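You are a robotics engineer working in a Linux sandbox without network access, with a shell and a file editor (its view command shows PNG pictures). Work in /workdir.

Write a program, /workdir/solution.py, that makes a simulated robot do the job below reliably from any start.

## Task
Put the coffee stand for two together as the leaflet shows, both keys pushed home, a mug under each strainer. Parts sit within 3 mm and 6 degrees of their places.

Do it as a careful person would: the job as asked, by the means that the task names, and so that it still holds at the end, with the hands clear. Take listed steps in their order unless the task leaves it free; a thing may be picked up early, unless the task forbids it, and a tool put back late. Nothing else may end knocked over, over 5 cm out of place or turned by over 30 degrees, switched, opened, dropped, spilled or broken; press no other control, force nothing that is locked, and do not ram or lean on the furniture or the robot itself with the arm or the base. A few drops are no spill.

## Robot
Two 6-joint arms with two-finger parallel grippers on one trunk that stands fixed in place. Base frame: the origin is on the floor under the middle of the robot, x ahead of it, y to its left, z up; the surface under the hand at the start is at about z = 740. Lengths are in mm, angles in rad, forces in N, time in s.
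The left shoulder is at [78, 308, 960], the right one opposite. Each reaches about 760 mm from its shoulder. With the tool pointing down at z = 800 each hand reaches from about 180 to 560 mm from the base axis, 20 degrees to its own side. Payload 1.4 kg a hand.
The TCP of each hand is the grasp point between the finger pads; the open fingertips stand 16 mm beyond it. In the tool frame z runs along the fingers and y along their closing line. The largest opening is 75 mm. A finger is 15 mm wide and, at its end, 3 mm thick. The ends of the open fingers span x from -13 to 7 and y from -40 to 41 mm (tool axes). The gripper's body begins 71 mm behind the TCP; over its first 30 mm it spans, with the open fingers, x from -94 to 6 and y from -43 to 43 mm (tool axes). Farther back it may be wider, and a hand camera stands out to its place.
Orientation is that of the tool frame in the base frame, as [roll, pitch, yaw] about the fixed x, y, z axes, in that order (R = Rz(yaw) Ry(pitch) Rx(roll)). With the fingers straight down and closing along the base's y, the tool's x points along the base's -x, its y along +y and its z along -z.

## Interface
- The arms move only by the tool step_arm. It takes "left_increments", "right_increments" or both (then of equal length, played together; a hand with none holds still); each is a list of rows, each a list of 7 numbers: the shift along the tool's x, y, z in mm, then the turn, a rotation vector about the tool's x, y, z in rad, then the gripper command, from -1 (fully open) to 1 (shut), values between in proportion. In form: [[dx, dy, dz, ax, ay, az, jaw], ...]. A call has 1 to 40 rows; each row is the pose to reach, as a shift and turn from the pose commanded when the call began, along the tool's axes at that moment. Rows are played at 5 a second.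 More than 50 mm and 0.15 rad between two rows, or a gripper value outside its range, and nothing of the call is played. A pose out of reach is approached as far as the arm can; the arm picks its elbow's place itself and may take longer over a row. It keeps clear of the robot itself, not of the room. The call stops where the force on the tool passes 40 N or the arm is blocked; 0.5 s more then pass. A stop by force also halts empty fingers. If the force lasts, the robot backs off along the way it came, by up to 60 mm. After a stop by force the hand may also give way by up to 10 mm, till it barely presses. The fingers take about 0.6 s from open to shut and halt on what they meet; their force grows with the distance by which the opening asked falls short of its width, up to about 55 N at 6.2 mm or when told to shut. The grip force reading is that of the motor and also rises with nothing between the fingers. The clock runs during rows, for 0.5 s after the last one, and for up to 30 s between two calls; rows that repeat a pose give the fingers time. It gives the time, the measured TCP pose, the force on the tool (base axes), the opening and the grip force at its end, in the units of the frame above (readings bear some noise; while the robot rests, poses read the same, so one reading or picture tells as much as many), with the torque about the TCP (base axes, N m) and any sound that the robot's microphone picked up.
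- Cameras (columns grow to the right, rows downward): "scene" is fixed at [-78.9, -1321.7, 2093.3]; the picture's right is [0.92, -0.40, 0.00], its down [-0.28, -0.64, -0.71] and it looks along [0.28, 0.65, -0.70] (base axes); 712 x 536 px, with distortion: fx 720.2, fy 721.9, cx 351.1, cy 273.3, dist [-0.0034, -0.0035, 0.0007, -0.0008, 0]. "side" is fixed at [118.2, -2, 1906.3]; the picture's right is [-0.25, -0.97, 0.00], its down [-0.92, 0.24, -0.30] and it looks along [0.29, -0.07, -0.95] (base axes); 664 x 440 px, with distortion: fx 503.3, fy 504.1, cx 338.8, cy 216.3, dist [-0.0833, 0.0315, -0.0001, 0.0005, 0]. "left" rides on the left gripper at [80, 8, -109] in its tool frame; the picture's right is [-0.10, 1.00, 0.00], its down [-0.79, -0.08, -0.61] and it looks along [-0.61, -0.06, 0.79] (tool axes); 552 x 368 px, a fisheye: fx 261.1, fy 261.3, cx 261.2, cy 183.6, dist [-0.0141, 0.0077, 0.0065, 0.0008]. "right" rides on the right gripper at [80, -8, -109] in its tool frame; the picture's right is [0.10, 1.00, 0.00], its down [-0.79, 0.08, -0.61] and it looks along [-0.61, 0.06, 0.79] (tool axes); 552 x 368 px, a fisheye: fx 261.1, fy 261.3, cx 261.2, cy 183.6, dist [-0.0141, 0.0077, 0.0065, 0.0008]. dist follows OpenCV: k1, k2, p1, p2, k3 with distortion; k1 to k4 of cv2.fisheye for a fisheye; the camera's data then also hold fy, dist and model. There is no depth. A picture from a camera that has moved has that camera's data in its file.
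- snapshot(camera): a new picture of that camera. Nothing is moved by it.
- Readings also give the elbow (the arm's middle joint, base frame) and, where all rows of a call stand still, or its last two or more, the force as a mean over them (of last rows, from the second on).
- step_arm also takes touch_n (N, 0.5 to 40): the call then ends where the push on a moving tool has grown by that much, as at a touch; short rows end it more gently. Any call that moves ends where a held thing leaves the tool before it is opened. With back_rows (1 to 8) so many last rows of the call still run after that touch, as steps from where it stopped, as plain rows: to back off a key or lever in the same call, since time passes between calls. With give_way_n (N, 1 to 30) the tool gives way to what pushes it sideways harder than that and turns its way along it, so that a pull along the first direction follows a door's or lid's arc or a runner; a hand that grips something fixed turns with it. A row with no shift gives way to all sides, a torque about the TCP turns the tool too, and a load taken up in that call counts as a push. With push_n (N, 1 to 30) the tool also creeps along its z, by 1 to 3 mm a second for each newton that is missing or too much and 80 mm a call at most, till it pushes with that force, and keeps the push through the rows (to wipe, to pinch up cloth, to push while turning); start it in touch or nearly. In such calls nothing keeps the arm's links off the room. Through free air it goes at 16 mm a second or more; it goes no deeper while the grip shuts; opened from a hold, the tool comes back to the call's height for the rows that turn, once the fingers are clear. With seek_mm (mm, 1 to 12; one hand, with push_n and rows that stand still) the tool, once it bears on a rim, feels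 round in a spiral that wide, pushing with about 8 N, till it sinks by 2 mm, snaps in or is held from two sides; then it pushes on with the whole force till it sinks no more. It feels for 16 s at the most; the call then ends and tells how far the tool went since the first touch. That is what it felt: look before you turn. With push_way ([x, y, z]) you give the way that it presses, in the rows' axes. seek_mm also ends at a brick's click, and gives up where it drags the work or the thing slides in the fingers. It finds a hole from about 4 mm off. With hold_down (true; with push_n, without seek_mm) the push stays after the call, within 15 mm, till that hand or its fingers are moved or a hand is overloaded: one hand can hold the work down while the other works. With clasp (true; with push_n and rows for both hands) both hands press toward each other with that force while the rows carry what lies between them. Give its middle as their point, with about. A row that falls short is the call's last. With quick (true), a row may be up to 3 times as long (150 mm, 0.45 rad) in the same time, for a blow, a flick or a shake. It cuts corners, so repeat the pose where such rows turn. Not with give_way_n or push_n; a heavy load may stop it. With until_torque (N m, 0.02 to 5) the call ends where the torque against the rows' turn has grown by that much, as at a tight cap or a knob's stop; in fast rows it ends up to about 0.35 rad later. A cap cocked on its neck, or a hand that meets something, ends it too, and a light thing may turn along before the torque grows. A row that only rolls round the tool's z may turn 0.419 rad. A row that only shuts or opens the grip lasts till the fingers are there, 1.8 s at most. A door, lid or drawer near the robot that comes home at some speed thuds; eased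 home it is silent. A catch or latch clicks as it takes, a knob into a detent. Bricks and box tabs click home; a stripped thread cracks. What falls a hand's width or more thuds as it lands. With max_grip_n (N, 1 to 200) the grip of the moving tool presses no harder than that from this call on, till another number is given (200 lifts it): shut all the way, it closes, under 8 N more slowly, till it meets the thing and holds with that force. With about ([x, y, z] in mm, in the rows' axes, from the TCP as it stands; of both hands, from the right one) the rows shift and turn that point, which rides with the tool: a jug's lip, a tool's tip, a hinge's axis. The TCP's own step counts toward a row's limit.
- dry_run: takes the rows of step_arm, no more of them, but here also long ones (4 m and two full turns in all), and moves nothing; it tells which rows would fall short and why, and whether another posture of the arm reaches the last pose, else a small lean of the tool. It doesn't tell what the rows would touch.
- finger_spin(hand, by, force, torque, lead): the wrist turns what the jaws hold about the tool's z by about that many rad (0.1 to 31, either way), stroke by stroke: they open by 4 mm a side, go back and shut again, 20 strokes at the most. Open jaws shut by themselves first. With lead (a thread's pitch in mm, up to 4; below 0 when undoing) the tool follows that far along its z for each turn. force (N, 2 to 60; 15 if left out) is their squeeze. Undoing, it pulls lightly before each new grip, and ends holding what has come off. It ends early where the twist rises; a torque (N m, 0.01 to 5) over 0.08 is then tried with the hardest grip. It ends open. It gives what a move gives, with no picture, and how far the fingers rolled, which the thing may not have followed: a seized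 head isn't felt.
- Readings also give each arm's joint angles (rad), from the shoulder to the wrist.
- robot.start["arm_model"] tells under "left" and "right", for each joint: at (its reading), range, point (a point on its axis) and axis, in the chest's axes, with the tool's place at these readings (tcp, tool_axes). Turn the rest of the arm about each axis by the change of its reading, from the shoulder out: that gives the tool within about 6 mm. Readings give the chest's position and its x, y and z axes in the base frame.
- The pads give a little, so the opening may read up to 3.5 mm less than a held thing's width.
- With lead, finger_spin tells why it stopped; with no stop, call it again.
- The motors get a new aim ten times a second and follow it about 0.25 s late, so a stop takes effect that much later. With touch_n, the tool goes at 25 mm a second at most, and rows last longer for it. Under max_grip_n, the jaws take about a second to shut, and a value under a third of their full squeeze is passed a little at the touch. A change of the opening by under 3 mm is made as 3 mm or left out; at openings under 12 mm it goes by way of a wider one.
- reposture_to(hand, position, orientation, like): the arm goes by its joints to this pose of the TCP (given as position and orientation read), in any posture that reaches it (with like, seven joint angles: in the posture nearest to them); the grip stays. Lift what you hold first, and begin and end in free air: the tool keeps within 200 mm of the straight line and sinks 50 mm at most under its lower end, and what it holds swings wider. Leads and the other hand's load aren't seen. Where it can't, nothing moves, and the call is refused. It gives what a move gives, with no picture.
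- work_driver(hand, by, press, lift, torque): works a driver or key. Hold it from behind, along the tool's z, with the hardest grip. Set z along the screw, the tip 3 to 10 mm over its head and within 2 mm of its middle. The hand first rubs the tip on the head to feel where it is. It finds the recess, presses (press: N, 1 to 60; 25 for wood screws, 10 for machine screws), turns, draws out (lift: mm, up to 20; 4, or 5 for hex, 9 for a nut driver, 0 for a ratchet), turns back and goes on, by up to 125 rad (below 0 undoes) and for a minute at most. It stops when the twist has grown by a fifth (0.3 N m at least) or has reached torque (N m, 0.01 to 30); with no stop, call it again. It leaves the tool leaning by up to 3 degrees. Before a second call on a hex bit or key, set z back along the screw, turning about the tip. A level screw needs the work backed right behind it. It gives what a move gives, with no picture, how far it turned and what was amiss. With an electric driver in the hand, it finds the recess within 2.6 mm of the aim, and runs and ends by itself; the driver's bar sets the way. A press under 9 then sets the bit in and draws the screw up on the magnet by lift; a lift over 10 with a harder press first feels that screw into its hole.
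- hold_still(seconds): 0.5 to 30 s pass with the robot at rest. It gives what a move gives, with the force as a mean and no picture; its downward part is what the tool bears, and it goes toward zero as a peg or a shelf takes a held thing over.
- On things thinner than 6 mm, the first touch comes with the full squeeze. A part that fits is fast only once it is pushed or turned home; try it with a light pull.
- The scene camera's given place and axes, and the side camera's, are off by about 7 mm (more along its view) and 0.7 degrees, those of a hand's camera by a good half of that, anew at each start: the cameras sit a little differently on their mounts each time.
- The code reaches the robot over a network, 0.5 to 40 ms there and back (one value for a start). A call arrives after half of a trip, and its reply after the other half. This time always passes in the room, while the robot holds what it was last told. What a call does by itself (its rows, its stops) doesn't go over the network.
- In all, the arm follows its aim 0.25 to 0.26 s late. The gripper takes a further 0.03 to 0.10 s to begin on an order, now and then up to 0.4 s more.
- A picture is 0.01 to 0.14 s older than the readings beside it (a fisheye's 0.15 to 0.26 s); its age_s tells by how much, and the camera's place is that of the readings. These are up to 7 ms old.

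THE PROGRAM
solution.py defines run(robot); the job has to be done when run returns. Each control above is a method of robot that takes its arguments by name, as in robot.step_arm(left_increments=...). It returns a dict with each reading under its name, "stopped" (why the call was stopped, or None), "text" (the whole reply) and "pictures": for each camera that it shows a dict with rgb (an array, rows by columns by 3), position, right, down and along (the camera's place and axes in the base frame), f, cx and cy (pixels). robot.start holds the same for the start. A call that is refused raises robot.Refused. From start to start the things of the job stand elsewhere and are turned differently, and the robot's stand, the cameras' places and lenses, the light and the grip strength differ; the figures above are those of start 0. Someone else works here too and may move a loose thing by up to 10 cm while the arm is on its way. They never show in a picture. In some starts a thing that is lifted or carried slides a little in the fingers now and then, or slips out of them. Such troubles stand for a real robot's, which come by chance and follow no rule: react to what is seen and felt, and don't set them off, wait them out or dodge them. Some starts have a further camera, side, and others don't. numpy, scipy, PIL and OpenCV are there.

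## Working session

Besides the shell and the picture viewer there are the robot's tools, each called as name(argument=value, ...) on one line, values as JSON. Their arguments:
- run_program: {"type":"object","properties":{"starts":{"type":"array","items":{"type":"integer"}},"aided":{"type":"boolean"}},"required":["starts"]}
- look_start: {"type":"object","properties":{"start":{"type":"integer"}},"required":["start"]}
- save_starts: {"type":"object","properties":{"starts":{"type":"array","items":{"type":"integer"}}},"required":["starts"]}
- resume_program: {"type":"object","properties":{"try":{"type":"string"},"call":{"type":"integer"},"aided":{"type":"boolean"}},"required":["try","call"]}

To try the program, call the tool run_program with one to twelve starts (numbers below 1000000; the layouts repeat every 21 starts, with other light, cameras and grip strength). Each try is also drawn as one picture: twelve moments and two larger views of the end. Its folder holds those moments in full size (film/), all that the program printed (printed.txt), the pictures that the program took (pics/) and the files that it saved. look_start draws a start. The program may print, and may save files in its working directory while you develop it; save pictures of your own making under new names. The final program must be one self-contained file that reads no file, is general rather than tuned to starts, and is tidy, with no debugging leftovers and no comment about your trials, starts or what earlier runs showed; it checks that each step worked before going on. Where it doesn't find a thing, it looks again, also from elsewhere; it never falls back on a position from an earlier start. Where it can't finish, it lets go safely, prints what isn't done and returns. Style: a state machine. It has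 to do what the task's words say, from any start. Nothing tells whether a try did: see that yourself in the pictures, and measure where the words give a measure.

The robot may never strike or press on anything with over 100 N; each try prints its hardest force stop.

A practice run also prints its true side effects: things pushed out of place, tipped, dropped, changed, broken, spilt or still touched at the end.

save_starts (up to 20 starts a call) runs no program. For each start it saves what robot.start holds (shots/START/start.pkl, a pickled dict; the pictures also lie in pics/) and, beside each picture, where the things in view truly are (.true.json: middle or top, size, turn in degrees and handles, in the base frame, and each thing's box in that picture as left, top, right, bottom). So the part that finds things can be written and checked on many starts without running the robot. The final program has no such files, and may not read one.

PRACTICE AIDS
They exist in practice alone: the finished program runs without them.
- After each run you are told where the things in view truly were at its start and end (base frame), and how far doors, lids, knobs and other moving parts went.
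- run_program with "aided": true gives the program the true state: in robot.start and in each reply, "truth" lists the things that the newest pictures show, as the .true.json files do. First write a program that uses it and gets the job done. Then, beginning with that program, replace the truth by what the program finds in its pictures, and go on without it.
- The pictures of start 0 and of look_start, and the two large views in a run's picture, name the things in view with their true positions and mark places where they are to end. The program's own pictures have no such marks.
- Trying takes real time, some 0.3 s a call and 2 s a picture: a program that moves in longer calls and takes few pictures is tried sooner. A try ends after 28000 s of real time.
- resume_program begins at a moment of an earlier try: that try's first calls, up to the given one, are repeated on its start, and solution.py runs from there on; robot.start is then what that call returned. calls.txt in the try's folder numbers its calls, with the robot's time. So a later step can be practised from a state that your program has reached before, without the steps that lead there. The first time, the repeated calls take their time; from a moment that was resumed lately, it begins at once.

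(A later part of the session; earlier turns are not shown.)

```bash
cd /workdir; cat src/m_machine.py
```

```text
# -------------------------------------------------------------------------------------------- state machine

@dataclass(eq=False)
class Seat:
    """A place on the stand, in the frame of the base, and the part that has been fitted there."""
    name: str
    local: np.ndarray
    part: Thing = None


class Assembly:
    """The state machine. Each state is a method that does one step, checks it and gives the next state."""

    def __init__(self, robot):
        self.robot, self.world = robot, World(robot.start)
        self.arms = {hand: Arm(robot, self.world, hand) for hand in HANDS}
        self.seats = [Seat(name, local) for name, locals_ in STEPS for local in locals_]
        self.base, self.leaflet = self.world.add("base", BASE), self.world.add("leaflet", LEAFLET)
        for seat in sorted(self.seats, key=lambda seat: -KINDS[seat.name].shape.radius * (seat.name != "strainer")):
            self.world.add(seat.name, KINDS[seat.name].shape)
        self.part = self.move = self.seat = None
        self.avoided, self.troubles, self.readied = [], 0, False

    def run(self, state=None):
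        state = state or self.survey
        while state:
            try:
                state = self.enter(state)
            except (Trouble, self.robot.Refused) as trouble:
                print("Trouble:", trouble)
                self.troubles += 1
                state = self.recover if self.troubles < 25 else self.give_up

    def enter(self, state):
        return state()

    # Looking.

    def look(self, camera, fingers=False):
        """Takes a picture and learns from it. A loose part that isn't where it should show is missing from then on."""
        world = self.world
        if camera in HANDS:
            self.arms[camera].rest()
        view = View(self.robot.snapshot(camera=camera)["pictures"][camera], world.cameras[camera])
        things = [thing for thing in world.present() if thing.shape.clear]
        view.fits = world.observe(view, things + world.limbs[camera].fingers if fingers else things)
        for thing, fit in view.fits.items():
            close = camera in HANDS and length(thing.pose[:3, 3] - view.frame.pose[:3, 3]) < 330 + thing.shape.radius
            if fit.quality > GOOD_FIT:
                if close and not thing.confirmed and fit.points > 20:
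                    thing.confirmed = not thing.kind or world.turn_right(view, thing) > 4
            elif thing.kind and thing.status == "loose" and world.in_plain_sight(view, thing) and (close or camera not in HANDS):
                thing.status = "missing"
        world.map_table(view)
        for thing in world.things:
            if thing.status == "missing":
                world.find(view, thing, thing.kind.rests if thing.kind else SAME, 0.42)
        return view

    def fixed_cameras(self):
        return sorted(set(self.world.cameras) - set(HANDS), reverse=True)

    def scene(self, hand, *ignored):
        limbs = self.world.limbs
        things = [thing for thing in self.world.present() if thing not in ignored and thing is not limbs[hand].held]
        scene = Scene(things, limbs[OTHER[hand]].balls())
        if not self.world.named("rack"):
            scene.floor = TABLE + 125
        return scene

    def park(self, hand):
        side = 1 if hand == "left" else -1
        goal = pointing(WAIST[hand] + [140, side * 190, 60], side * 55, 20)
        if apart(self.world.limbs[hand].pose, goal)[0] > 30:
            self.arms[hand].travel(goal, self.scene(hand))

    def watch(self, hand, points, beside=None):
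        """Brings a free hand's camera to where it shows some points well, and looks. Gives the view, or None."""
        goals = vantages(self.world, hand, self.scene(hand), points, beside)
        for goal in goals[:3]:
            if route(self.world.limbs[hand], self.scene(hand), self.world.limbs[hand].linkage.reach(goal)[0]):
                self.arms[hand].set_gap(75)
                self.arms[hand].travel(goal, self.scene(hand))
                return self.look(hand)
        return None

    def watch_with_either(self, points):
        for hand in sorted(HANDS, key=lambda hand: length(points.mean(0) - WAIST[hand])):
            if not self.world.limbs[hand].held and self.watch(hand, points):
                return True
        return False

    # States.

    def survey(self):
        """Finds the things with the fixed cameras, and relates the hands' cameras to them."""
        for hand in HANDS:
            self.park(hand)
        for camera in self.fixed_cameras():
            self.look(camera)
        middle = np.mean([thing.pose[:3, 3] for thing in self.world.present()] or [(500, 0, TABLE)], 0)
        for hand in HANDS:
            toward = middle - WAIST[hand]
            yaw = np.degrees(np.arctan2(toward[Y], toward[X]))
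            for swing, pitch, roll in ((0, 0, 0), (-20 * np.sign(yaw), 0, 60 * np.sign(yaw))):
                goal = pose(WAIST[hand]) @ turn(Z, yaw + swing) @ pointing((290, 0, 10), 0, pitch, roll)
                self.arms[hand].travel(goal, self.scene(hand))
                self.look(hand, fingers=True)
            self.park(hand)
        return self.locate

    def locate(self):
        """Looks from ever new places until every thing is found and has been seen from near by."""
        world = self.world
        spots = list(RANDOM.permutation(PLAN[::35, ::35][world.table[::35, ::35] > 0]))
        for _ in range(30):
            doubtful = [thing for thing in world.things if thing.status == "loose" and not thing.confirmed and thing is not self.leaflet]
            if doubtful:
                thing = doubtful[0]
                thing.looks += 1
                seen = self.watch_with_either(carry(thing.pose, thing.shape.skin[:, :3]))
                thing.confirmed |= thing.status == "loose" and (not seen or thing.looks > 2)
            elif any(thing.status == "missing" for thing in world.things) and spots:
                self.watch_with_either(np.r_[spots.pop(), TABLE][None])
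            else:
                break
        if any(thing.status == "missing" for thing in world.things):
            return self.give_up
        if not world.named("rack"):
            world.add_fixtures()
        return self.choose

    def choose(self):
        """Picks the next part in the leaflet's order and plans its first move."""
        for hand in HANDS:
            self.park(hand)
        self.look(self.fixed_cameras()[0])
        if any(thing.status == "missing" or thing.kind and not thing.confirmed for thing in self.world.things):
            return self.locate
        open_seats = [seat for seat in self.seats if not seat.part]
        if not open_seats:
            return self.inspect
        name = open_seats[0].name
        parts = [part for part in self.world.named(name) if part.status == "loose"]
        for part in sorted(parts, key=lambda part: min(length(part.pose[:3, 3] - waist) for waist in WAIST.values())):
            if self.plan(part):
                return self.fetch
        raise Trouble(f"no way to bring a {name} to its place")

    def plan(self, part):
        seats = [seat for seat in self.seats if not seat.part and seat.name == part.name]
        scene = Scene([thing for thing in self.world.present() if thing is not part])
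        planner = Planner(self.world, part, scene, self.avoided)
        self.part, self.move = part, planner.plan(self.base.pose @ [seat.local for seat in seats], self.world.stops(part))
        if self.move and self.move.ending == "seat":
            self.seat = min(seats, key=lambda seat: apart(self.base.pose @ seat.local, self.move.goal)[0])
        if self.move and self.move.ending != "hand":
            self.move.goal = inverse(self.base.pose) @ self.move.goal
        return self.move

    def exit_for(self, hand, grasp, placed):
        """The pose from which an open hand comes in for a grasp, or to which it leaves."""
        tool = placed @ grasp.tools
        scene = self.scene(hand, self.part)
        cost, chosen = exit_costs(self.world.limbs[hand].linkage, scene, tool[None], grasp[None])
        return tool @ pose(EXITS[chosen[0] if np.isfinite(cost[0]) else grasp.exits.argmax()])

    def take(self, hand, grasp):
        """Comes up to the part, looks at it once more, and shuts the fingers on it."""
        arm, part = self.arms[hand], self.part
        arm.set_gap(grasp.openings)
        for _ in range(3):
            expected = part.pose
            arm.travel(self.exit_for(hand, grasp, expected), self.scene(hand))
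            fit = self.look(hand).fits.get(part)
            distance, angle = apart(expected, part.pose)
            if not fit or fit.quality < GOOD_FIT or distance > 25 or angle > 25:
                raise Trouble(f"the {part.name} isn't where it was")
            if distance < 6 and angle < 6:
                break
        tool, start = part.pose @ grasp.tools, self.exit_for(hand, grasp, part.pose)
        arm.nudge(start)
        arm.glide(between(start, tool, 0.55))
        arm.settle(between(start, tool, 0.55), 1.5, way=unit((tool - start)[:3, 3]))
        arm.glide(tool, 7)
        arm.settle(tool, 1.2)
        arm.set_gap(0)
        if not -5 < arm.limb.gap - grasp.widths < 7 or arm.limb.gap < 1:
            arm.set_gap(grasp.openings)
            arm.glide(start)
            raise Trouble(f"the fingers don't hold the {part.name}")
        self.world.hold(arm.limb, part, grasp)

    def leave(self, hand, grasp, placed):
        arm = self.arms[hand]
        arm.set_gap(grasp.openings)
        way_out = arm.limb.pose @ inverse(placed @ grasp.tools) @ self.exit_for(hand, grasp, placed)
        arm.glide(between(arm.limb.pose, way_out, 0.4), 7)
        arm.glide(way_out, 20)

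    def fetch(self):
        arm = self.arms[self.move.hand]
        self.park(OTHER[arm.hand])
        self.take(arm.hand, self.move.grasp)
        arm.glide(shift(z=self.world.lift(self.part)) @ arm.limb.pose, 11)
        return self.carry

    def measure_held(self, hand):
        self.world.loosen(self.part)
        fit = self.look(hand).fits.get(self.part)
        if not fit or fit.quality < GOOD_FIT:
            raise Trouble(f"the {self.part.name} doesn't show in the fingers")

    def carry(self):
        """Sees how the part sits in the fingers, and plans from there."""
        self.measure_held(self.world.holder(self.part).hand)
        if not self.plan(self.part):
            raise Trouble(f"no way on with the {self.part.name}")
        return {"seat": self.fit, "stop": self.set_down, "hand": self.hand_over}[self.move.ending]

    def tool_for(self, local):
        """The pose of the tool that puts the held part at a pose in the frame of the base."""
        return self.base.pose @ local @ inverse(self.part.frame.local)

    def set_down(self):
        arm, goal = self.arms[self.move.hand], self.move.goal
        self.park(OTHER[arm.hand])
        lift = self.world.lift(self.part)
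        arm.travel(shift(z=lift + 8) @ self.tool_for(goal), self.scene(arm.hand))
        self.measure_held(arm.hand)
        arm.settle(shift(z=lift) @ self.tool_for(goal), 1.5)
        arm.glide(shift(z=11) @ self.tool_for(goal))
        short = arm.press(self.tool_for(goal), np.array([0, 0, -1.0]), 11)
        if short > 8:
            arm.glide(shift(z=lift) @ self.tool_for(goal))
            raise Trouble(f"the {self.part.name} meets something on its way down")
        placed, grasp = self.part.pose, replace(arm.limb.grasp, tools=inverse(self.part.frame.local))
        self.world.let_go(arm.limb, "loose", goal[2, 3])
        self.leave(arm.hand, grasp, placed)
        self.look(arm.hand)
        return self.fetch if self.part.status == "loose" and self.plan(self.part) else self.choose

    def hand_over(self):
        move, part = self.move, self.part
        giver, taker = self.arms[move.hand], self.arms[OTHER[move.hand]]
        self.park(taker.hand)
        giver.travel(move.goal @ move.grasp.tools, self.scene(giver.hand))
        giver.settle(move.goal @ move.grasp.tools, 3)
        self.world.loosen(part)
        self.take(taker.hand, move.taker)
        self.leave(giver.hand, move.grasp, part.pose)
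        self.park(giver.hand)
        return self.carry

    def fit(self):
        """Brings the part over its seat, lines it up by sight, and presses it in."""
        arm, part, goal = self.arms[self.move.hand], self.part, self.move.goal
        kind, entry = part.kind, np.array(part.kind.entry, float)
        self.park(OTHER[arm.hand])
        arm.travel(self.tool_for(goal @ pose(entry + 8 * unit(entry))), self.scene(arm.hand))
        arm.settle(self.tool_for(goal @ pose(entry)), 2)
        self.measure_held(arm.hand)
        return self.insert

    def insert(self):
        arm, part, goal = self.arms[self.move.hand], self.part, self.move.goal
        kind, entry = part.kind, np.array(part.kind.entry, float)
        nose = part.frame.local[:3, 3]
        if part.name in ("post", "board", "key", "crest"):
            near = carry(part.pose, part.shape.skin[:, :3])
            near = near[near @ (part.pose[:3, :3] @ unit(entry)) < (near @ (part.pose[:3, :3] @ unit(entry))).min() + 22]
            self.watch(OTHER[arm.hand], loft(near, near - part.pose[:3, :3] @ entry * 0.4), arm.limb.camera.pose[:3, 3])
        way = -(self.base.pose @ goal)[:3, :3] @ unit(entry)
        rim = self.tool_for(goal @ pose(unit(entry) * (kind.engagement + 7)))
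        arm.glide(rim, 8)
        arm.settle(rim, 0.7, nose, way)
        short = arm.press(self.tool_for(goal), way, 18 if part.name in ("post", "board", "crest") else 11, kind.engagement - 6)
        if short > 2.5:
            arm.glide(self.tool_for(goal @ pose(entry)))
            raise Trouble(f"the {part.name} stops {short:.0f} mm short of its seat")
        return self.release

    def release(self):
        arm, part = self.arms[self.move.hand], self.part
        placed, grasp = part.pose, replace(arm.limb.grasp, tools=inverse(part.frame.local))
        self.world.let_go(arm.limb, "fitted")
        self.leave(arm.hand, grasp, placed)
        self.look(arm.hand)
        self.seat.part = part
        return self.choose

    def recover(self):
        return None

    def inspect(self):
        return None

    def give_up(self):
        print("Not done:", ", ".join(seat.name for seat in self.seats if not seat.part))
        return None


def run(robot):
    Assembly(robot).run()
```

```bash
cd /workdir; cat src/f_parts.py src/g_plan.py
```

```text
# ---------------------------------------------------------------------------------------------------- parts

@dataclass
class Grasps:
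    """Poses of the tool in a part's frame. Each has the width that it holds, the opening to come with, a cost,
    and for each of the EXITS whether the open hand gets clear of the part that way."""
    tools: np.ndarray
    widths: np.ndarray
    openings: np.ndarray
    costs: np.ndarray
    exits: np.ndarray

    def __getitem__(self, chosen):
        return Grasps(*(values[chosen] for values in vars(self).values()))

    def __add__(self, other):
        return Grasps(*map(np.concatenate, zip(vars(self).values(), vars(other).values())))

    def __len__(self):
        return len(self.tools)


EXITS = np.array([rotation(Y, np.radians(angle))[:, Z] * -way for way in (58, 38) for angle in (0, 35, 70, -35)])


def pinches(frames, width, opening, cost=0.0, depths=(0,), tilts=np.arange(0, 360, 5)):
    """Grasps that close along the y axes of some frames, from all round, with their middles so far along the pads."""
    tilt, roll, depth = grid(tilts, (0, 180), depths)
    tools = flat(flat(frames)[:, None] @ (turn(Y, tilt) @ turn(Z, roll) @ shift(1.5, 0, -depth)))
    costs = np.add.outer(np.broadcast_to(cost, len(flat(frames))), 0.06 * (depth - min(depths))).ravel()
    ones = np.ones(len(tools))
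    return Grasps(tools, width * ones, opening * ones, costs, np.ones((len(tools), len(EXITS)), bool))


@dataclass(eq=False)
class Kind:
    """A kind of part."""
    name: str
    shape: Shape
    mass: float              # in kg
    rests: np.ndarray        # how it may lie over the table's top; the usual way comes first
    twins: np.ndarray        # the turns that leave it the same
    lookalikes: np.ndarray   # the turns that leave it nearly the same
    entry: tuple             # where it sets out for its seat, in its own frame
    engagement: float        # how far it still has to go when it meets the seat's rim
    candidates: Grasps

    @cached_property
    def grasps(self):
        """The candidates whose open hand can come in clear of the part."""
        def clear(grasps, offset, least):
            balls = place_balls(grasps.tools @ pose(offset), hand_balls("left", grasps.openings))
            room = self.shape.distance(balls[..., :3]) - balls[..., 3]
            return (room.min(1) > least) & (room[:, len(FINGER_BALLS):].min(1) > 8)

        kept = []
        for some in np.array_split(np.arange(len(self.candidates)), len(self.candidates) // 500 + 1):
            grasps = self.candidates[some]
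            grasps = grasps[clear(grasps, (0, 0, 0), 1.8)]
            for index, way in enumerate(EXITS):
                for share, least in ((1, 10), (0.2, 1.8), (0.5, 1.8)):
                    left = np.flatnonzero(grasps.exits[:, index])
                    grasps.exits[left, index] = clear(grasps[left], share * way, least)
            kept.append(grasps[grasps.exits.any(1)])
        return sum(kept[1:], kept[0])


ALL_ROUND = turn(Z, np.arange(0, 360, 15))
BOTH_WAYS = turn(Z, [0, 180])
CROSSWISE = turn(Z, 90)
FROM_ABOVE = np.arange(120, 241, 5)
POST_HOLDS = np.arange(40, 190, 24)
ENDS = np.array(SIDES)
SAME = pose()[None]
ANY_WAY = turn(Z, np.arange(0, 360, 5))
KINDS = {kind.name: kind for kind in (
    Kind("dish", DISH, 0.06, rests=SAME, twins=ALL_ROUND, lookalikes=SAME, entry=(0, 0, 22), engagement=3,
         candidates=pinches(shift(z=14) @ ALL_ROUND[:12], 70, 75, 0, (8, 11))
         + pinches(ALL_ROUND @ shift(0, 33, 13), 4, 26, 1.5, (10,), FROM_ABOVE)),
    Kind("mug", MUG, 0.08, rests=SAME, twins=SAME, lookalikes=ANY_WAY, entry=(0, 0, 30), engagement=13,
         candidates=pinches(shift(z=[38, 50])[:, None] @ ALL_ROUND[:12], 55, 73)
         + pinches(ALL_ROUND @ shift(0, 26, 56), 4, 26, 1.5, (6,), FROM_ABOVE)),
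    Kind("post", POST, 0.12, rests=shift(z=9) @ turn(Y, [-90]), twins=BOTH_WAYS,
         lookalikes=shift(z=[0, 215]) @ turn(X, [0, 180]), entry=(0, 0, 36), engagement=20,
         candidates=pinches(shift(z=POST_HOLDS), 50, 68, np.abs(POST_HOLDS - 112) / 120, (10, 13))
         + pinches(shift(z=POST_HOLDS) @ CROSSWISE, 18, 45, np.abs(POST_HOLDS - 112) / 120)),
    Kind("board", BOARD, 0.18, rests=shift(z=[0, 12]), twins=SAME, lookalikes=BOTH_WAYS, entry=(0, 0, 55), engagement=39,
         candidates=pinches(shift(z=7) @ CROSSWISE, 40, 60, 0, (4, 8, 13))
         + pinches(shift(ENDS * 125.5, 0, 7) @ CROSSWISE, 65, 75, 1.5, (4, 8, 13))
         + pinches(shift(*grid(ENDS * CUP_X, ENDS * 46, [7])), 18, 42, 1.5, (4, 8, 13))),
    Kind("key", KEY, 0.01, rests=SAME, twins=SAME, lookalikes=BOTH_WAYS, entry=(-30, 0, 1), engagement=20,
         candidates=pinches(shift([-16, -20], 0, 12), 18, 36, [0, 0.2], (6, 10))
         + pinches(shift(-16, 0, 12) @ turn(Z, [-42, 42]), 24, 42, 1.5, (6, 10))
         + pinches(shift(z=5) @ CROSSWISE, 48, 66, 2, (12, 14))
         + pinches(shift(4, 0, 7), 8, 28, 0.7, (10, 13))),
    Kind("crest", CREST, 0.02, rests=shift(z=[4]), twins=BOTH_WAYS, lookalikes=SAME, entry=(0, 0, 30), engagement=16,
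         candidates=pinches(shift([0, -20, 20, -32, 32], 0, [54, 48, 48, 34, 34]), 8, 30, [0, 0.2, 0.2, 0.5, 0.5], (0, 7))),
    Kind("strainer", STRAINER, 0.03, rests=shift(z=[27]), twins=SAME, lookalikes=ANY_WAY, entry=(0, 0, 88), engagement=40,
         candidates=pinches(shift(0, [-60, -72], 84)[:, None] @ turn(Y, np.arange(0, 180, 10)) @ CROSSWISE, 12, 36, 0,
                            (6,), np.arange(0, 360, 10))))}

# The leaflet's steps: each part's seat in the frame of the base, whose y axis points to the back.
FOOT, SHELF = 13.0, 222.0
STEPS = (
    ("dish", shift(ENDS * CUP_X, 0, 30)),
    ("mug", shift(ENDS * CUP_X, 0, 33) @ turn(Z, -90)),
    ("post", shift(ENDS * POST_X, 0, FOOT)),
    ("board", shift(z=[SHELF - 14])),
    ("key", BOTH_WAYS @ shift(2 - POST_X, 0, SHELF)),
    ("crest", shift(0, [CREST_Y], SHELF - 16)),
    ("strainer", shift(ENDS * CUP_X, 0, SHELF - 75)))


# ------------------------------------------------------------------------------------------------- planning

FAR = 30.0


class Scene:
    """What an arm has to keep clear of: the table, shapes at their poses, and balls."""

    def __init__(self, things, balls=()):
        self.shapes = [(thing.shape, thing.pose) for thing in things] + [(TRUNK, pose())]
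        self.balls, self.floor = balls, TABLE

    def clearance(self, balls):
        """The free room round each ball, as far as FAR."""
        centres, radii = balls[..., :3].reshape(-1, 3), balls[..., 3].ravel()
        room = np.minimum(centres[:, Z] - self.floor, FAR + radii)
        for shape, placed in self.shapes:
            corners, near = carry(placed, shape.corners), np.arange(len(centres))
            middle, half = (corners.max(0) + corners.min(0)) / 2, np.ptp(corners, axis=0) / 2
            for axis in (Y, X, Z):
                near = near[np.abs(centres[near, axis] - middle[axis]) < half[axis] + room[near]]
            room[near] = np.minimum(room[near], shape.distance(carry(inverse(placed), centres[near])))
        if len(self.balls):
            room = np.minimum(room, (cdist(centres, self.balls[:, :3]) - self.balls[:, 3]).min(1))
        return (room - radii).reshape(balls.shape[:-1])


def posture_costs(linkage, scene, tools, in_hand):
    """How awkward poses of the tool are, by the room left to joints, fingers and arm; infinite where there is none."""
    angles, room = linkage.reach(tools)
    costs = np.full(len(tools), np.inf)
    good = np.flatnonzero(room > 0.05)
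    for some in np.array_split(good, len(good) // 1000 + 1) if len(good) else ():
        balls = arm_balls(linkage.hand, angles[some], in_hand[some] if in_hand.ndim == 3 else in_hand)
        clearance = scene.clearance(place_balls(linkage.stance, balls))
        fingers, rest = clearance[:, :len(FINGER_BALLS)].min(1), clearance[:, len(FINGER_BALLS):].min(1)
        cost = 0.1 / room[some] + 2 / fingers.clip(1, 7) + 10 / rest.clip(1, 25)
        costs[some] = np.where((fingers > 1.5) & (rest > 6), cost, np.inf)
    return costs


def route(limb, scene, goal, margin=22):
    """True joint angles, close together, from where the arm is to the goal, with the clearance at each; or None."""
    linkage, in_hand = limb.linkage, limb.hand_and_load()

    def measure(angles):
        return scene.clearance(place_balls(linkage.stance, arm_balls(limb.hand, angles, in_hand))).min(-1)

    ends = np.array([linkage.true_angles, goal])
    tools, spare = forward(limb.hand, ends)[0], measure(ends)

    def wanted(angles):
        away = length(forward(limb.hand, angles)[0][:, None, :3, 3] - tools[:, :3, 3])
        return np.minimum((spare - 2 + 0.15 * away).min(1), margin)

    raised = flat(shift(*grid((0, -50, -110), (-50, 0, 50), (30, 70, 130, 200)))[:, None] @ tools)
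    raised, room = backward(limb.hand, raised)
    nodes = loft(ends, raised[room > 0.1])
    pairs = nodes[RANDOM.integers(len(nodes), size=(2, 150))]
    mixed = pairs[0] + RANDOM.random((150, 6)) * (pairs[1] - pairs[0]) + RANDOM.normal(size=(150, 6)) * 0.25
    nodes = loft(nodes, mixed.clip(LOWEST + [0, 0.2, 0.5, 0.2, 0.3, 0.1], HIGHEST - [0, 0.2, 0.3, 0.2, 0.3, 0.1]))
    nodes = nodes[measure(nodes) > wanted(nodes)]
    travel = cdist(*[nodes * [450, 450, 350, 260, 220, 130]] * 2)
    weights, checked = travel + 30, {}
    while len(checked) < 400:
        _, parents = dijkstra(weights, indices=1, return_predecessors=True)
        if parents[0] < 0:
            break
        legs, at = [], 0
        while at != 1:
            leg = at, parents[at]
            if leg not in checked:
                angles = np.linspace(*nodes[list(leg)], int(travel[leg] / 14) + 2)[1:]
                checked[leg] = angles, measure(angles)
                if (checked[leg][1] < wanted(angles)).any():
                    weights[leg] = weights[leg[::-1]] = np.inf
                    break
            legs.append(checked[leg])
            at = parents[at]
        else:
            return tuple(map(np.concatenate, zip(*legs)))
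    return route(limb, scene, goal, 10) if margin > 10 else None


@dataclass
class Move:
    """A hand takes a part by a grasp to a goal: its seat, a stop on the way, or the other hand's grasp."""
    cost: float
    hand: str
    grasp: Grasps
    ending: str
    goal: np.ndarray
    taker: Grasps = None


def exit_costs(linkage, scene, tools, grasps):
    """For grasps at these poses: the cost of the first of the EXITS that is free, and which one that is."""
    costs, chosen = np.full(len(tools), np.inf), np.zeros(len(tools), int)
    for index, way in enumerate(EXITS):
        left = np.flatnonzero((costs > 2 + 0.1 * index) & grasps.exits[:, index])
        worst = np.zeros(len(left))
        for share in (1, 0.6, 0.25):
            balls = hand_balls(linkage.hand, grasps.openings[left])
            worst = np.maximum(worst, posture_costs(linkage, scene, tools[left] @ pose(share * way), balls))
            better = worst + 0.1 * index < costs[left]
            left, worst = left[better], worst[better]
        costs[left], chosen[left] = worst + 0.1 * index, index
    return costs, chosen


def shortlist(costs, count):
    """Marks a varied choice of the cheaper ones among finite costs."""
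    chosen = np.argsort(costs + RANDOM.exponential(2, costs.shape), None)[:count]
    return np.isin(np.arange(costs.size), chosen).reshape(costs.shape) & np.isfinite(costs)


class Planner:
    """Finds the first move of the cheapest chain that takes a part from where it is to one of some seats."""
    STOP, HAND_OVER = 2.5, 3.0

    def __init__(self, world, part, scene, avoided=()):
        self.world, self.part, self.kind, self.scene = world, part, part.kind, scene
        self.grasps = self.kind.grasps
        holder = world.holder(part)
        if holder:
            self.grasps += replace(holder.grasp, tools=inverse(part.frame.local))[None]
            self.taking = np.full((2, len(self.grasps)), np.inf)
            self.taking[HANDS.index(holder.hand), -1] = 0
        else:
            self.taking = self.costs(part.pose[None], (0, 0, world.lift(part)))[0]
        for hand, tool in avoided:
            distance, angle = apart(self.grasps.tools, tool)
            self.taking[HANDS.index(hand), (distance < 15) & (angle < 20)] += 2

    def costs(self, placements, way, wanted=True):
        """For each placement, hand and grasp: the cost of coming in open and of leaving along a way, or back."""
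        result = np.full((len(placements), 2, len(self.grasps)), np.inf, np.float32)
        for side, hand in enumerate(HANDS):
            linkage = self.world.limbs[hand].linkage
            place, index = np.nonzero(np.broadcast_to(wanted, result.shape)[:, side])
            tools = placements[place] @ self.grasps.tools[index]
            ways, worst = np.broadcast_to(way, (len(placements), 3))[place], np.zeros(len(place))
            left = np.flatnonzero(linkage.reach(tools)[1] > 0.05)
            for share in (0, 1, 0.4) if np.any(way) else (0,):
                balls = hand_balls(hand, (self.grasps.widths if share else self.grasps.openings)[index[left]])
                cost = posture_costs(linkage, self.scene, pose(share * ways[left]) @ tools[left], balls)
                worst[left] = np.maximum(worst[left], cost)
                left = left[np.isfinite(cost)]
            leaving = exit_costs(linkage, self.scene, tools[left], self.grasps[index[left]])[0]
            result[place[left], side, index[left]] = np.maximum(worst[left], leaving)
        return result + np.float32(self.grasps.costs)

    def cheapest(self, costs, goals, ending):
        total = costs + self.taking
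        goal, side, grasp = np.unravel_index(total.argmin(), total.shape)
        return Move(total.min(), HANDS[side], self.grasps[grasp], ending, goals[goal])

    def plan(self, seats, stops, stop_first=False):
        """The first move, or None. Stops are places where the part can be put down and taken anew."""
        twins = self.kind.twins[:1] if len(self.kind.twins) > 2 else self.kind.twins
        seats = flat(seats[:, None] @ self.kind.twins)
        short = self.kind.name == "key"
        seats = seats @ shift(x=-12 * short)
        ways = seats[:, :3, :3] @ self.kind.entry
        direct = self.costs(seats, ways, shortlist(self.taking, 300 if len(twins) < len(self.kind.twins) else 9999))
        best = self.cheapest(direct + (np.inf if stop_first else 0), seats, "seat")
        if best.cost > self.taking.min() + self.STOP + 3.5:
            some = slice(None, None, len(self.kind.twins) // len(twins))
            to_go = self.costs(seats[some], ways[some]).min(0)
            if not stop_first:
                best = min(best, self.hand_over(to_go), key=lambda move: move.cost)
            for extra in (0, 250) if len(stops) and np.isfinite(to_go).any() else ():
                wanted = shortlist(self.taking, 70) | shortlist(to_go, 70) | shortlist(np.zeros(to_go.shape), extra)
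                stopping, onward = self.costs(stops, (0, 0, self.world.lift(self.part)), wanted), to_go
                for _ in range(3):
                    via = stopping + (stopping + onward).min((1, 2))[:, None, None] + self.STOP
                    onward = np.minimum(onward, via.min(0))
                best = min(best, self.cheapest(via, stops, "stop"), key=lambda move: move.cost)
                if np.isfinite(best.cost):
                    break
        return best if np.isfinite(best.cost) else None

    def hand_over(self, to_go):
        """The cheapest move that passes the part, in the air, to a hand that has this cost still to go."""
        best, grasps = Move(np.inf, "", None, "hand", None), self.grasps
        spots = shift(*grid((300, 380), (-110, 0, 110), (1000, 1080)))
        goals = spots[RANDOM.integers(len(spots), size=300)] @ pose(axes=Rotation.random(300, RANDOM).as_matrix())
        goals = goals @ pose(-self.kind.shape.middle)
        goals = goals[self.scene.clearance(place_balls(goals, self.kind.shape.skin)).min(1) > 25]
        for side, hand in enumerate(HANDS):
            givers, takers = (np.flatnonzero(shortlist(costs, 40)) for costs in (self.taking[side], to_go[1 - side]))
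            if not len(givers) or not len(takers):
                continue
            giving = place_balls(grasps.tools[givers], hand_balls(hand, grasps.openings[givers]))
            taking = place_balls(grasps.tools[takers], hand_balls(OTHER[hand], grasps.openings[takers]))
            gaps = np.array([gap_between(balls, taking) for balls in giving])
            wanted = np.zeros(to_go.shape, bool)
            wanted[side, givers], wanted[1 - side, takers] = gaps.max(1) > 10, gaps.max(0) > 10
            costs = self.costs(goals, (0, 0, 0), wanted)
            total = ((costs[:, side] + self.taking[side])[:, givers, None] + self.HAND_OVER
                     + (costs[:, 1 - side] + to_go[1 - side])[:, None, takers]
                     + np.where(gaps > 10, 20 / gaps.clip(1, 40), np.inf))
            for index in np.argsort(total, None)[:200]:
                goal, giver, taker = np.unravel_index(index, total.shape)
                move = Move(total.flat[index], hand, grasps[givers[giver]], "hand", goals[goal], grasps[takers[taker]])
                if move.cost < best.cost and self.arms_apart(move):
                    best = move
        return best

    def arms_apart(self, move):
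        """Whether the arms keep clear of each other while the one comes in for a part and the other leaves it."""
        def balls(hand, grasp, share):
            linkage = self.world.limbs[hand].linkage
            angles = linkage.reach(move.goal @ grasp.tools @ pose(share * EXITS[grasp.exits.argmax()]))[0]
            return place_balls(linkage.stance, arm_balls(hand, angles, hand_balls(hand, grasp.openings)))

        for first, second in ((0, 0), (0, 0.5), (0, 1), (0.5, 0), (1, 0)):
            giving, taking = balls(move.hand, move.grasp, first), balls(OTHER[move.hand], move.taker, second)
            rest = len(FINGER_BALLS)
            if gap_between(giving, taking) < 10 or gap_between(giving[rest:], taking[rest:]) < 30:
                return False
        return True


def gap_between(balls, others):
    """The least gap between some balls and each stack of others."""
    gaps = cdist(others[..., :3].reshape(-1, 3), balls[:, :3]) - balls[:, 3]
    return (gaps.min(1).reshape(others.shape[:-1]) - others[..., 3]).min(-1)


def vantages(world, hand, scene, points, beside=None):
    """Poses of the tool, best first, from which its camera shows some points; if asked, across another's view."""
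    limb, middle, size = world.limbs[hand], points.mean(0), length(np.ptp(points, axis=0))
    yaw, pitch, roll, way = grid(np.arange(0, 360, 20), (0, 20, 40, 60, 80), (-90, -45, 0, 45, 90), (50, 100, 160, 230))
    tools = pointing(middle, yaw, pitch, roll) @ shift(-35, 0, -way)
    in_hand = hand_balls(hand, 75.0) + [0, 0, 0, 12]
    costs = posture_costs(limb.linkage, scene, tools, in_hand) + np.abs(way - 50 - size / 4) / 60
    eyes = (tools @ limb.camera.local)[:, :3, 3]
    sights = unit(eyes - middle)
    costs += 2 * np.abs(sights[:, Z] - (0.8 if beside is None else 0.5)) + RANDOM.random(len(costs)) * 0.7
    if beside is not None:
        costs += 4 * np.abs(sights @ unit(beside - middle)) ** 2
    best = np.argsort(costs)[:min(60, np.isfinite(costs).sum())]
    shapes = [(thing.shape, thing.pose) for thing in world.present()]
    blockers, points = Blockers(shapes, world.limbs[OTHER[hand]].balls()), RANDOM.permutation(points)[:60]
    hidden = np.array([blockers.hide(eyes[index], points + 25 * sights[index]).mean() for index in best])
    return tools[best[np.argsort(costs[best] + 5 * hidden)]]
```

```bash
cd /workdir; cat src/h_arm.py; cat dev/tail.py; cat dev/lib.py; cat dev/sh.py
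```

```text
# --------------------------------------------------------------------------------------------------- motion

class Trouble(Exception):
    """A step didn't work out."""


def between(start, end, shares):
    step = to_twist(inverse(start) @ end)
    return start @ from_twist(np.multiply.outer(shares, step))


class Arm:
    """Moves one arm. Its joints are soft, so fine moves are corrected by the readings as they go."""

    def __init__(self, robot, world, hand):
        self.robot, self.world, self.hand, self.limb = robot, world, hand, world.limbs[hand]
        self.aim, self.goal, self.jaw = self.limb.reading, None, 1 - self.limb.gap / 37.5

    def send(self, aims, **options):
        """Commands these poses, a row each. Tells whether all were played."""
        rows = np.c_[to_twist(inverse(self.aim) @ aims), np.full(len(aims), np.clip(self.jaw, -1, 1))]
        reply = self.robot.step_arm(**{self.hand + "_increments": rows.tolist()}, **options)
        self.world.read(reply)
        played = not reply["stopped"] and "as far as the arm can" not in reply["text"]
        self.aim, self.goal = aims[-1] if played else self.limb.reading, None
        return played

    def play(self, aims):
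        if not self.send(aims):
            raise Trouble(f"the {self.hand} arm was stopped")
        if self.limb.held and self.jaw == 1 and self.limb.gap < self.limb.grasp.widths / 2 - 1:
            raise Trouble(f"the {self.limb.held.name} has left the fingers")

    def rest(self, rows=1):
        self.play(np.repeat([self.aim], rows, 0))

    def set_gap(self, gap):
        if abs(self.jaw - (1 - gap / 37.5)) > 0.01:
            self.jaw = 1 - gap / 37.5
            self.send(np.repeat([self.aim], 3, 0))

    def travel(self, goal, scene):
        """Takes the tool through free space to a pose; the closer the quarters, the slower."""
        linkage = self.limb.linkage
        angles, room = linkage.reach(goal)
        found = route(self.limb, scene, angles) if room > 0 else None
        if not found:
            raise Trouble(f"the {self.hand} arm has no free way")
        path, clearance = loft(linkage.true_angles, found[0]), found[1]
        tools = forward(self.hand, path)[0]
        distance, angle = apart(tools[:-1], tools[1:])
        effort = np.r_[0, np.cumsum(np.maximum(distance / 42, angle / 6.2) / (clearance / 24).clip(0.3, 1))]
        marks = np.linspace(0, effort[-1], int(effort[-1]) + 2)[1:]
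        aims = np.array([linkage.reading_at(angles) for angles in np.stack([np.interp(marks, effort, q) for q in path.T], 1)])
        aims = np.concatenate([between(self.aim, self.limb.reading, [0.5]), aims])
        for some in np.array_split(aims, len(aims) // 21 + 1):
            self.play(some)

    def nudge(self, goal, rows=1, gain=0.7):
        """Commands the step from the last goal to a new one near by, and a share of what the tool still lacked."""
        linkage, reading = self.limb.linkage, self.limb.reading
        start = reading if self.goal is None else between(self.goal, reading, gain)
        target = linkage.reading_at(linkage.reach(goal)[0])
        aim = self.aim @ inverse(start) @ target
        distance, angle = apart(self.aim, aim)
        rows = int(max(rows, distance / 15 + 1, angle / 4 + 1))
        self.play(between(self.aim, aim, np.arange(1, rows + 1) / rows))
        self.goal = target

    def settle(self, goal, within, point=(0, 0, 0), way=np.zeros(3)):
        """Corrects the tool's pose until a point that rides with it is within so many mm, or more along a way."""
        for _ in range(5):
            error = carry(self.limb.pose, [point])[0] - carry(goal, [point])[0]
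            if length(error - 0.7 * way * (error @ way)) < within and apart(self.limb.pose, goal)[1] < 0.7 * within:
                break
            self.nudge(goal, 2)

    def glide(self, goal, stride=12):
        """Goes straight to a pose in short steps."""
        start = self.limb.pose
        count = int(apart(start, goal)[0] / stride) + 1
        for step in between(start, goal, np.arange(1, count + 1) / count):
            self.nudge(step)

    def press(self, goal, way, lead, guided=0, stride=3.5):
        """Creeps along a direction through a pose until the command has run ahead by a lead, and then eases off.

        Over the last guided mm the work leads the tool sideways. Gives the distance by which it stopped short.
        """
        def short():
            return (goal[:3, 3] - self.limb.pose[:3, 3]) @ way

        ahead, touching, least = 0, self.aim, short()
        while ahead < lead and least > -5:
            if least < guided:
                goal = pose(way * short()) @ between(self.limb.pose, pose(-way * short()) @ goal, 0.7)
            self.goal = self.goal if self.goal is None else pose(way * ((self.limb.reading - self.goal)[:3, 3] @ way)) @ self.goal
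            self.nudge(pose(way * (stride - short())) @ goal)
            moved, least = least - short(), min(least, short())
            ahead = max(0, ahead + stride - 2.5 * max(moved, 0))
            if ahead < 1.2 * stride:
                touching = self.aim
        self.play(between(self.aim, touching, [0.5, 1]))
        return least


# ===== development tail (not part of the final program) =====
import os, pickle, sys, time, traceback
os.environ.setdefault("OMP_NUM_THREADS", "1")
np.set_printoptions(precision=1, suppress=True, linewidth=170)
_G = globals()
_SH = {id(v): k for k, v in _G.items() if isinstance(v, Shape)}
_SH.update({id(f): ("F", i) for i, f in enumerate(FINGERS)})

class _P(pickle.Pickler):
    def persistent_id(self, o):
        if isinstance(o, type) and _G.get(o.__name__) is o and o.__module__ == Shape.__module__: return ("cls", o.__name__)
        if isinstance(o, Shape): return ("shape", _SH[id(o)])
        if isinstance(o, Kind): return ("kind", o.name)
        if isinstance(o, Spy): return ("robot",)
class _U(pickle.Unpickler):
    robot = None
    def persistent_load(self, p):
        if p[0] == "cls": return _G[p[1]]
        if p[0] == "shape": return _G[p[1]] if isinstance(p[1], str) else FINGERS[p[1][1]]
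        if p[0] == "kind": return KINDS[p[1]]
        return self.robot
def load_state(f, robot=None):
    u = _U(open(f, "rb")); u.robot = robot; return u.load()

_LOG = None
def log(*a):
    global _LOG
    _LOG = _LOG or open("log.txt", "a"); print(*a, file=_LOG, flush=True)

class Spy:
    def __init__(s, robot, n=0):
        s.r, s.n, s.start, s.Refused, s.clock, s.truth, s.calls = robot, n, robot.start, robot.Refused, 0, {}, open("calls.pkl", "ab")
    def __getattr__(s, name):
        def f(**k):
            r = getattr(s.r, name)(**k); s.n += 1; s.last = r; s.clock = r.get("clock", s.clock)
            if name == "step_arm":
                h = "left" if "left_increments" in k else "right"; rows = np.array(k[h + "_increments"])
                odd = r["stopped"] or "as far as" in r["text"] or "sound" in r["text"] or "hear" in r["text"]
                log(f"  #{s.n} {s.clock:.1f} {h[0]} n{len(rows)} d{rows[-1,:3]} p{np.array(r[h+'_position'])} F{np.array(r[h+'_contact_force'])} g{r[h+'_finger_gap']} {r[h+'_gripper_force']}", {a: b for a, b in k.items() if "incr" not in a} or "", ("\n!! " + str(r["stopped"]) + " | " + " ".join(l for l in r["text"].splitlines() if not l.startswith(("left_", "right_", "chest", "clock")))) if odd else "")
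            pickle.dump((s.n, name, k, {a: b for a, b in r.items() if a != "pictures"}), s.calls); s.calls.flush()
            return r
        return f

_NAMES = {'stand base': 'base', 'top board': 'board', 'wooden key': 'key', 'painted crest': 'crest', 'drip dish': 'dish', 'blue enamel mug': 'mug', 'strainer cone': 'strainer', 'stand post': 'post'}
def draw(world, view, sc=2):
    im = cv2.resize(np.ascontiguousarray((255 * (view.rgb / 230).clip(0, 1) ** .7).astype('uint8')[..., ::-1]), None, fx=sc, fy=sc, interpolation=cv2.INTER_CUBIC)
    bl = world.blockers(view.frame); C = inverse(view.frame.pose)
    for t in [t for t in world.present() if t.shape.clear] + [t for t in view.fits if t.name == "finger"]:
        e = visible_edges(view, t.shape, C @ t.pose, bl(t), 3); u = view.pixels(carry(C @ t.pose, e.points)); f = view.fits.get(t)
        col = (255, 255, 0) if f is None else (0, 255, 0) if f.quality > GOOD_FIT else (255, 0, 255)
        for a in u: cv2.circle(im, tuple(np.round(((a + .5) * sc - .5) * 16).astype(int)), 7, col, -1, cv2.LINE_AA, 4)
        if f and len(u): cv2.putText(im, f'{f.quality:.2f}', tuple((u.mean(0) * sc).astype(int)), 0, .45, (0, 255, 255), 1)
    return im
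def degs(t): return np.r_[t[:3], np.degrees(t[3:])]

_look, _enter, _plan = Assembly.look, Assembly.enter, Assembly.plan
def _dlook(self, camera, *a, **k):
    w = self.world; before = {t: (t.status, t.pose) for t in w.things}; b0 = self.base.pose; t0 = time.time()
    os.makedirs("ck", exist_ok=True); os.makedirs("ov", exist_ok=True)
    if camera in HANDS and DUMP: _P(open(f"ck/look{self.robot.n + 2:04d}.pkl", "wb")).dump((self, camera))
    view = _look(self, camera, *a, **k)
    if DUMP: pickle.dump(self.robot.last["pictures"][camera], open(f"ck/pic{self.robot.n:04d}.pkl", "wb"))
    txt = " ".join(f"{t.name[:3]}:{f.quality:.2f}/{f.points}" for t, f in view.fits.items())
    chg = " ".join(f"{t.name}:{before[t][0]}>{t.status}" if before[t][0] != t.status else f"{t.name}~{apart(inverse(b0) @ before[t][1], inverse(self.base.pose) @ t.pose)[0]:.0f}" for t in w.things if before[t][0] != t.status or t.status != "missing" and apart(inverse(b0) @ before[t][1], inverse(self.base.pose) @ t.pose)[0] > 4)
    log(f"LOOK #{self.robot.n} {camera} {time.time() - t0:.1f}s", txt, "|", chg)
    p = self.part
    if p is not None and p.status != "missing":
        rel = inverse(self.base.pose) @ p.pose; rows = adjoint(inverse(p.pose)) @ (p.frame.jacobian() - self.base.frame.jacobian())
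        line = f"     {p.name} {p.status} in base {degs(to_twist(rel))} sd {np.array2string(degs(np.sqrt(np.diag(w.belief.about(rows)))), precision=2)}"
        if p.status == "held": line += f" off grasp {degs(to_twist(inverse(w.holder(p).grasp.tools) @ inverse(p.frame.local)))}"
        log(line)
    for t in self.robot.last.get("truth", []) if isinstance(self.robot.last.get("truth"), list) else (self.robot.last.get("truth") or {}).get("things", []):
        if p is not None and _NAMES.get(t["name"]) in (p.name, "base"): log("     truth", t["name"], t["centre"], t.get("yaw"), t.get("tilt"), t.get("foot_top_z"))
    cv2.imwrite(f"ov/{self.robot.n:04d}.jpg", draw(w, view), [1, 88])
    return view
def _denter(self, state):
    os.makedirs("ck", exist_ok=True)
    _P(open(f"ck/{self.robot.n:04d}_{state.__name__}.pkl", "wb")).dump((self, state.__name__))
    log(f"STATE #{self.robot.n} t={self.robot.clock:.0f} real={time.time() - _T0:.0f} {state.__name__} {self.part.name if self.part else ''}")
    if STOP_AT and STOP_AT(self, state.__name__): return None
    try: return _enter(self, state)
    except Trouble as e: log("TROUBLE", e); raise
def _dplan(self, part, *a, **k):
    t0 = time.time(); m = _plan(self, part, *a, **k)
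    log(f"PLAN {part.name} {time.time() - t0:.1f}s", m and f"{m.hand} w{m.grasp.widths:.0f} tcp{m.grasp.tools[:3, 3]} z{np.array2string(m.grasp.tools[:3, 2], precision=2)} > {m.ending} {m.goal[:3, 3]} cost {m.cost:.1f}")
    return m
Assembly.look, Assembly.enter, Assembly.plan = _dlook, _denter, _dplan
RESUME, STOP_AT, DUMP, EXPERIMENT, _T0 = None, None, True, None, time.time()

def run(robot):
    try:
        if RESUME:
            spy = Spy(robot, int(os.path.basename(RESUME)[:4])); machine, state = load_state(RESUME, spy)
            for a in machine.arms.values(): a.__dict__.setdefault("goal", None)
            if "left_position" in robot.start: machine.world.read(robot.start)
            if EXPERIMENT: return EXPERIMENT(machine)
            machine.run(getattr(machine, state))
        else: Assembly(Spy(robot)).run()
    except Exception:
        log(traceback.format_exc()); print(traceback.format_exc()[-900:])
    log(f"END real={time.time() - _T0:.0f}")
import glob,json,pickle,time,sys,os
for _f in sorted(glob.glob('/workdir/src/[a-y]_*.py'))+['/workdir/dev/tail.py','/workdir/dev/common.py']: exec(compile(open(_f).read(),_f,'exec'))
import cv2,numpy as np,sys
# sh.py cols scale run:n ...   -> tmp/a.png
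cols,sc=int(sys.argv[1]),float(sys.argv[2]);ims=[]
import glob
for a in sys.argv[3:]:
    r,ns=a.split(':');r=r.split('_');d=glob.glob(f'/workdir/runs/{int(r[0]):03d}_start{r[1] if len(r)>1 else "*"}')[0]
    for n in ns.split(','):
        im=cv2.resize(cv2.imread(f'{d}/ov/{int(n):04d}.jpg'),(1104,736));cv2.putText(im,f'{"_".join(r)}:{n}',(8,26),0,.9,(255,255,255),2);ims.append(im)
while len(ims)%cols: ims.append(ims[0]*0)
cv2.imwrite('/workdir/tmp/a.png',cv2.resize(np.vstack([np.hstack(ims[i:i+cols]) for i in range(0,len(ims),cols)]),None,fx=sc,fy=sc,interpolation=cv2.INTER_AREA))
```

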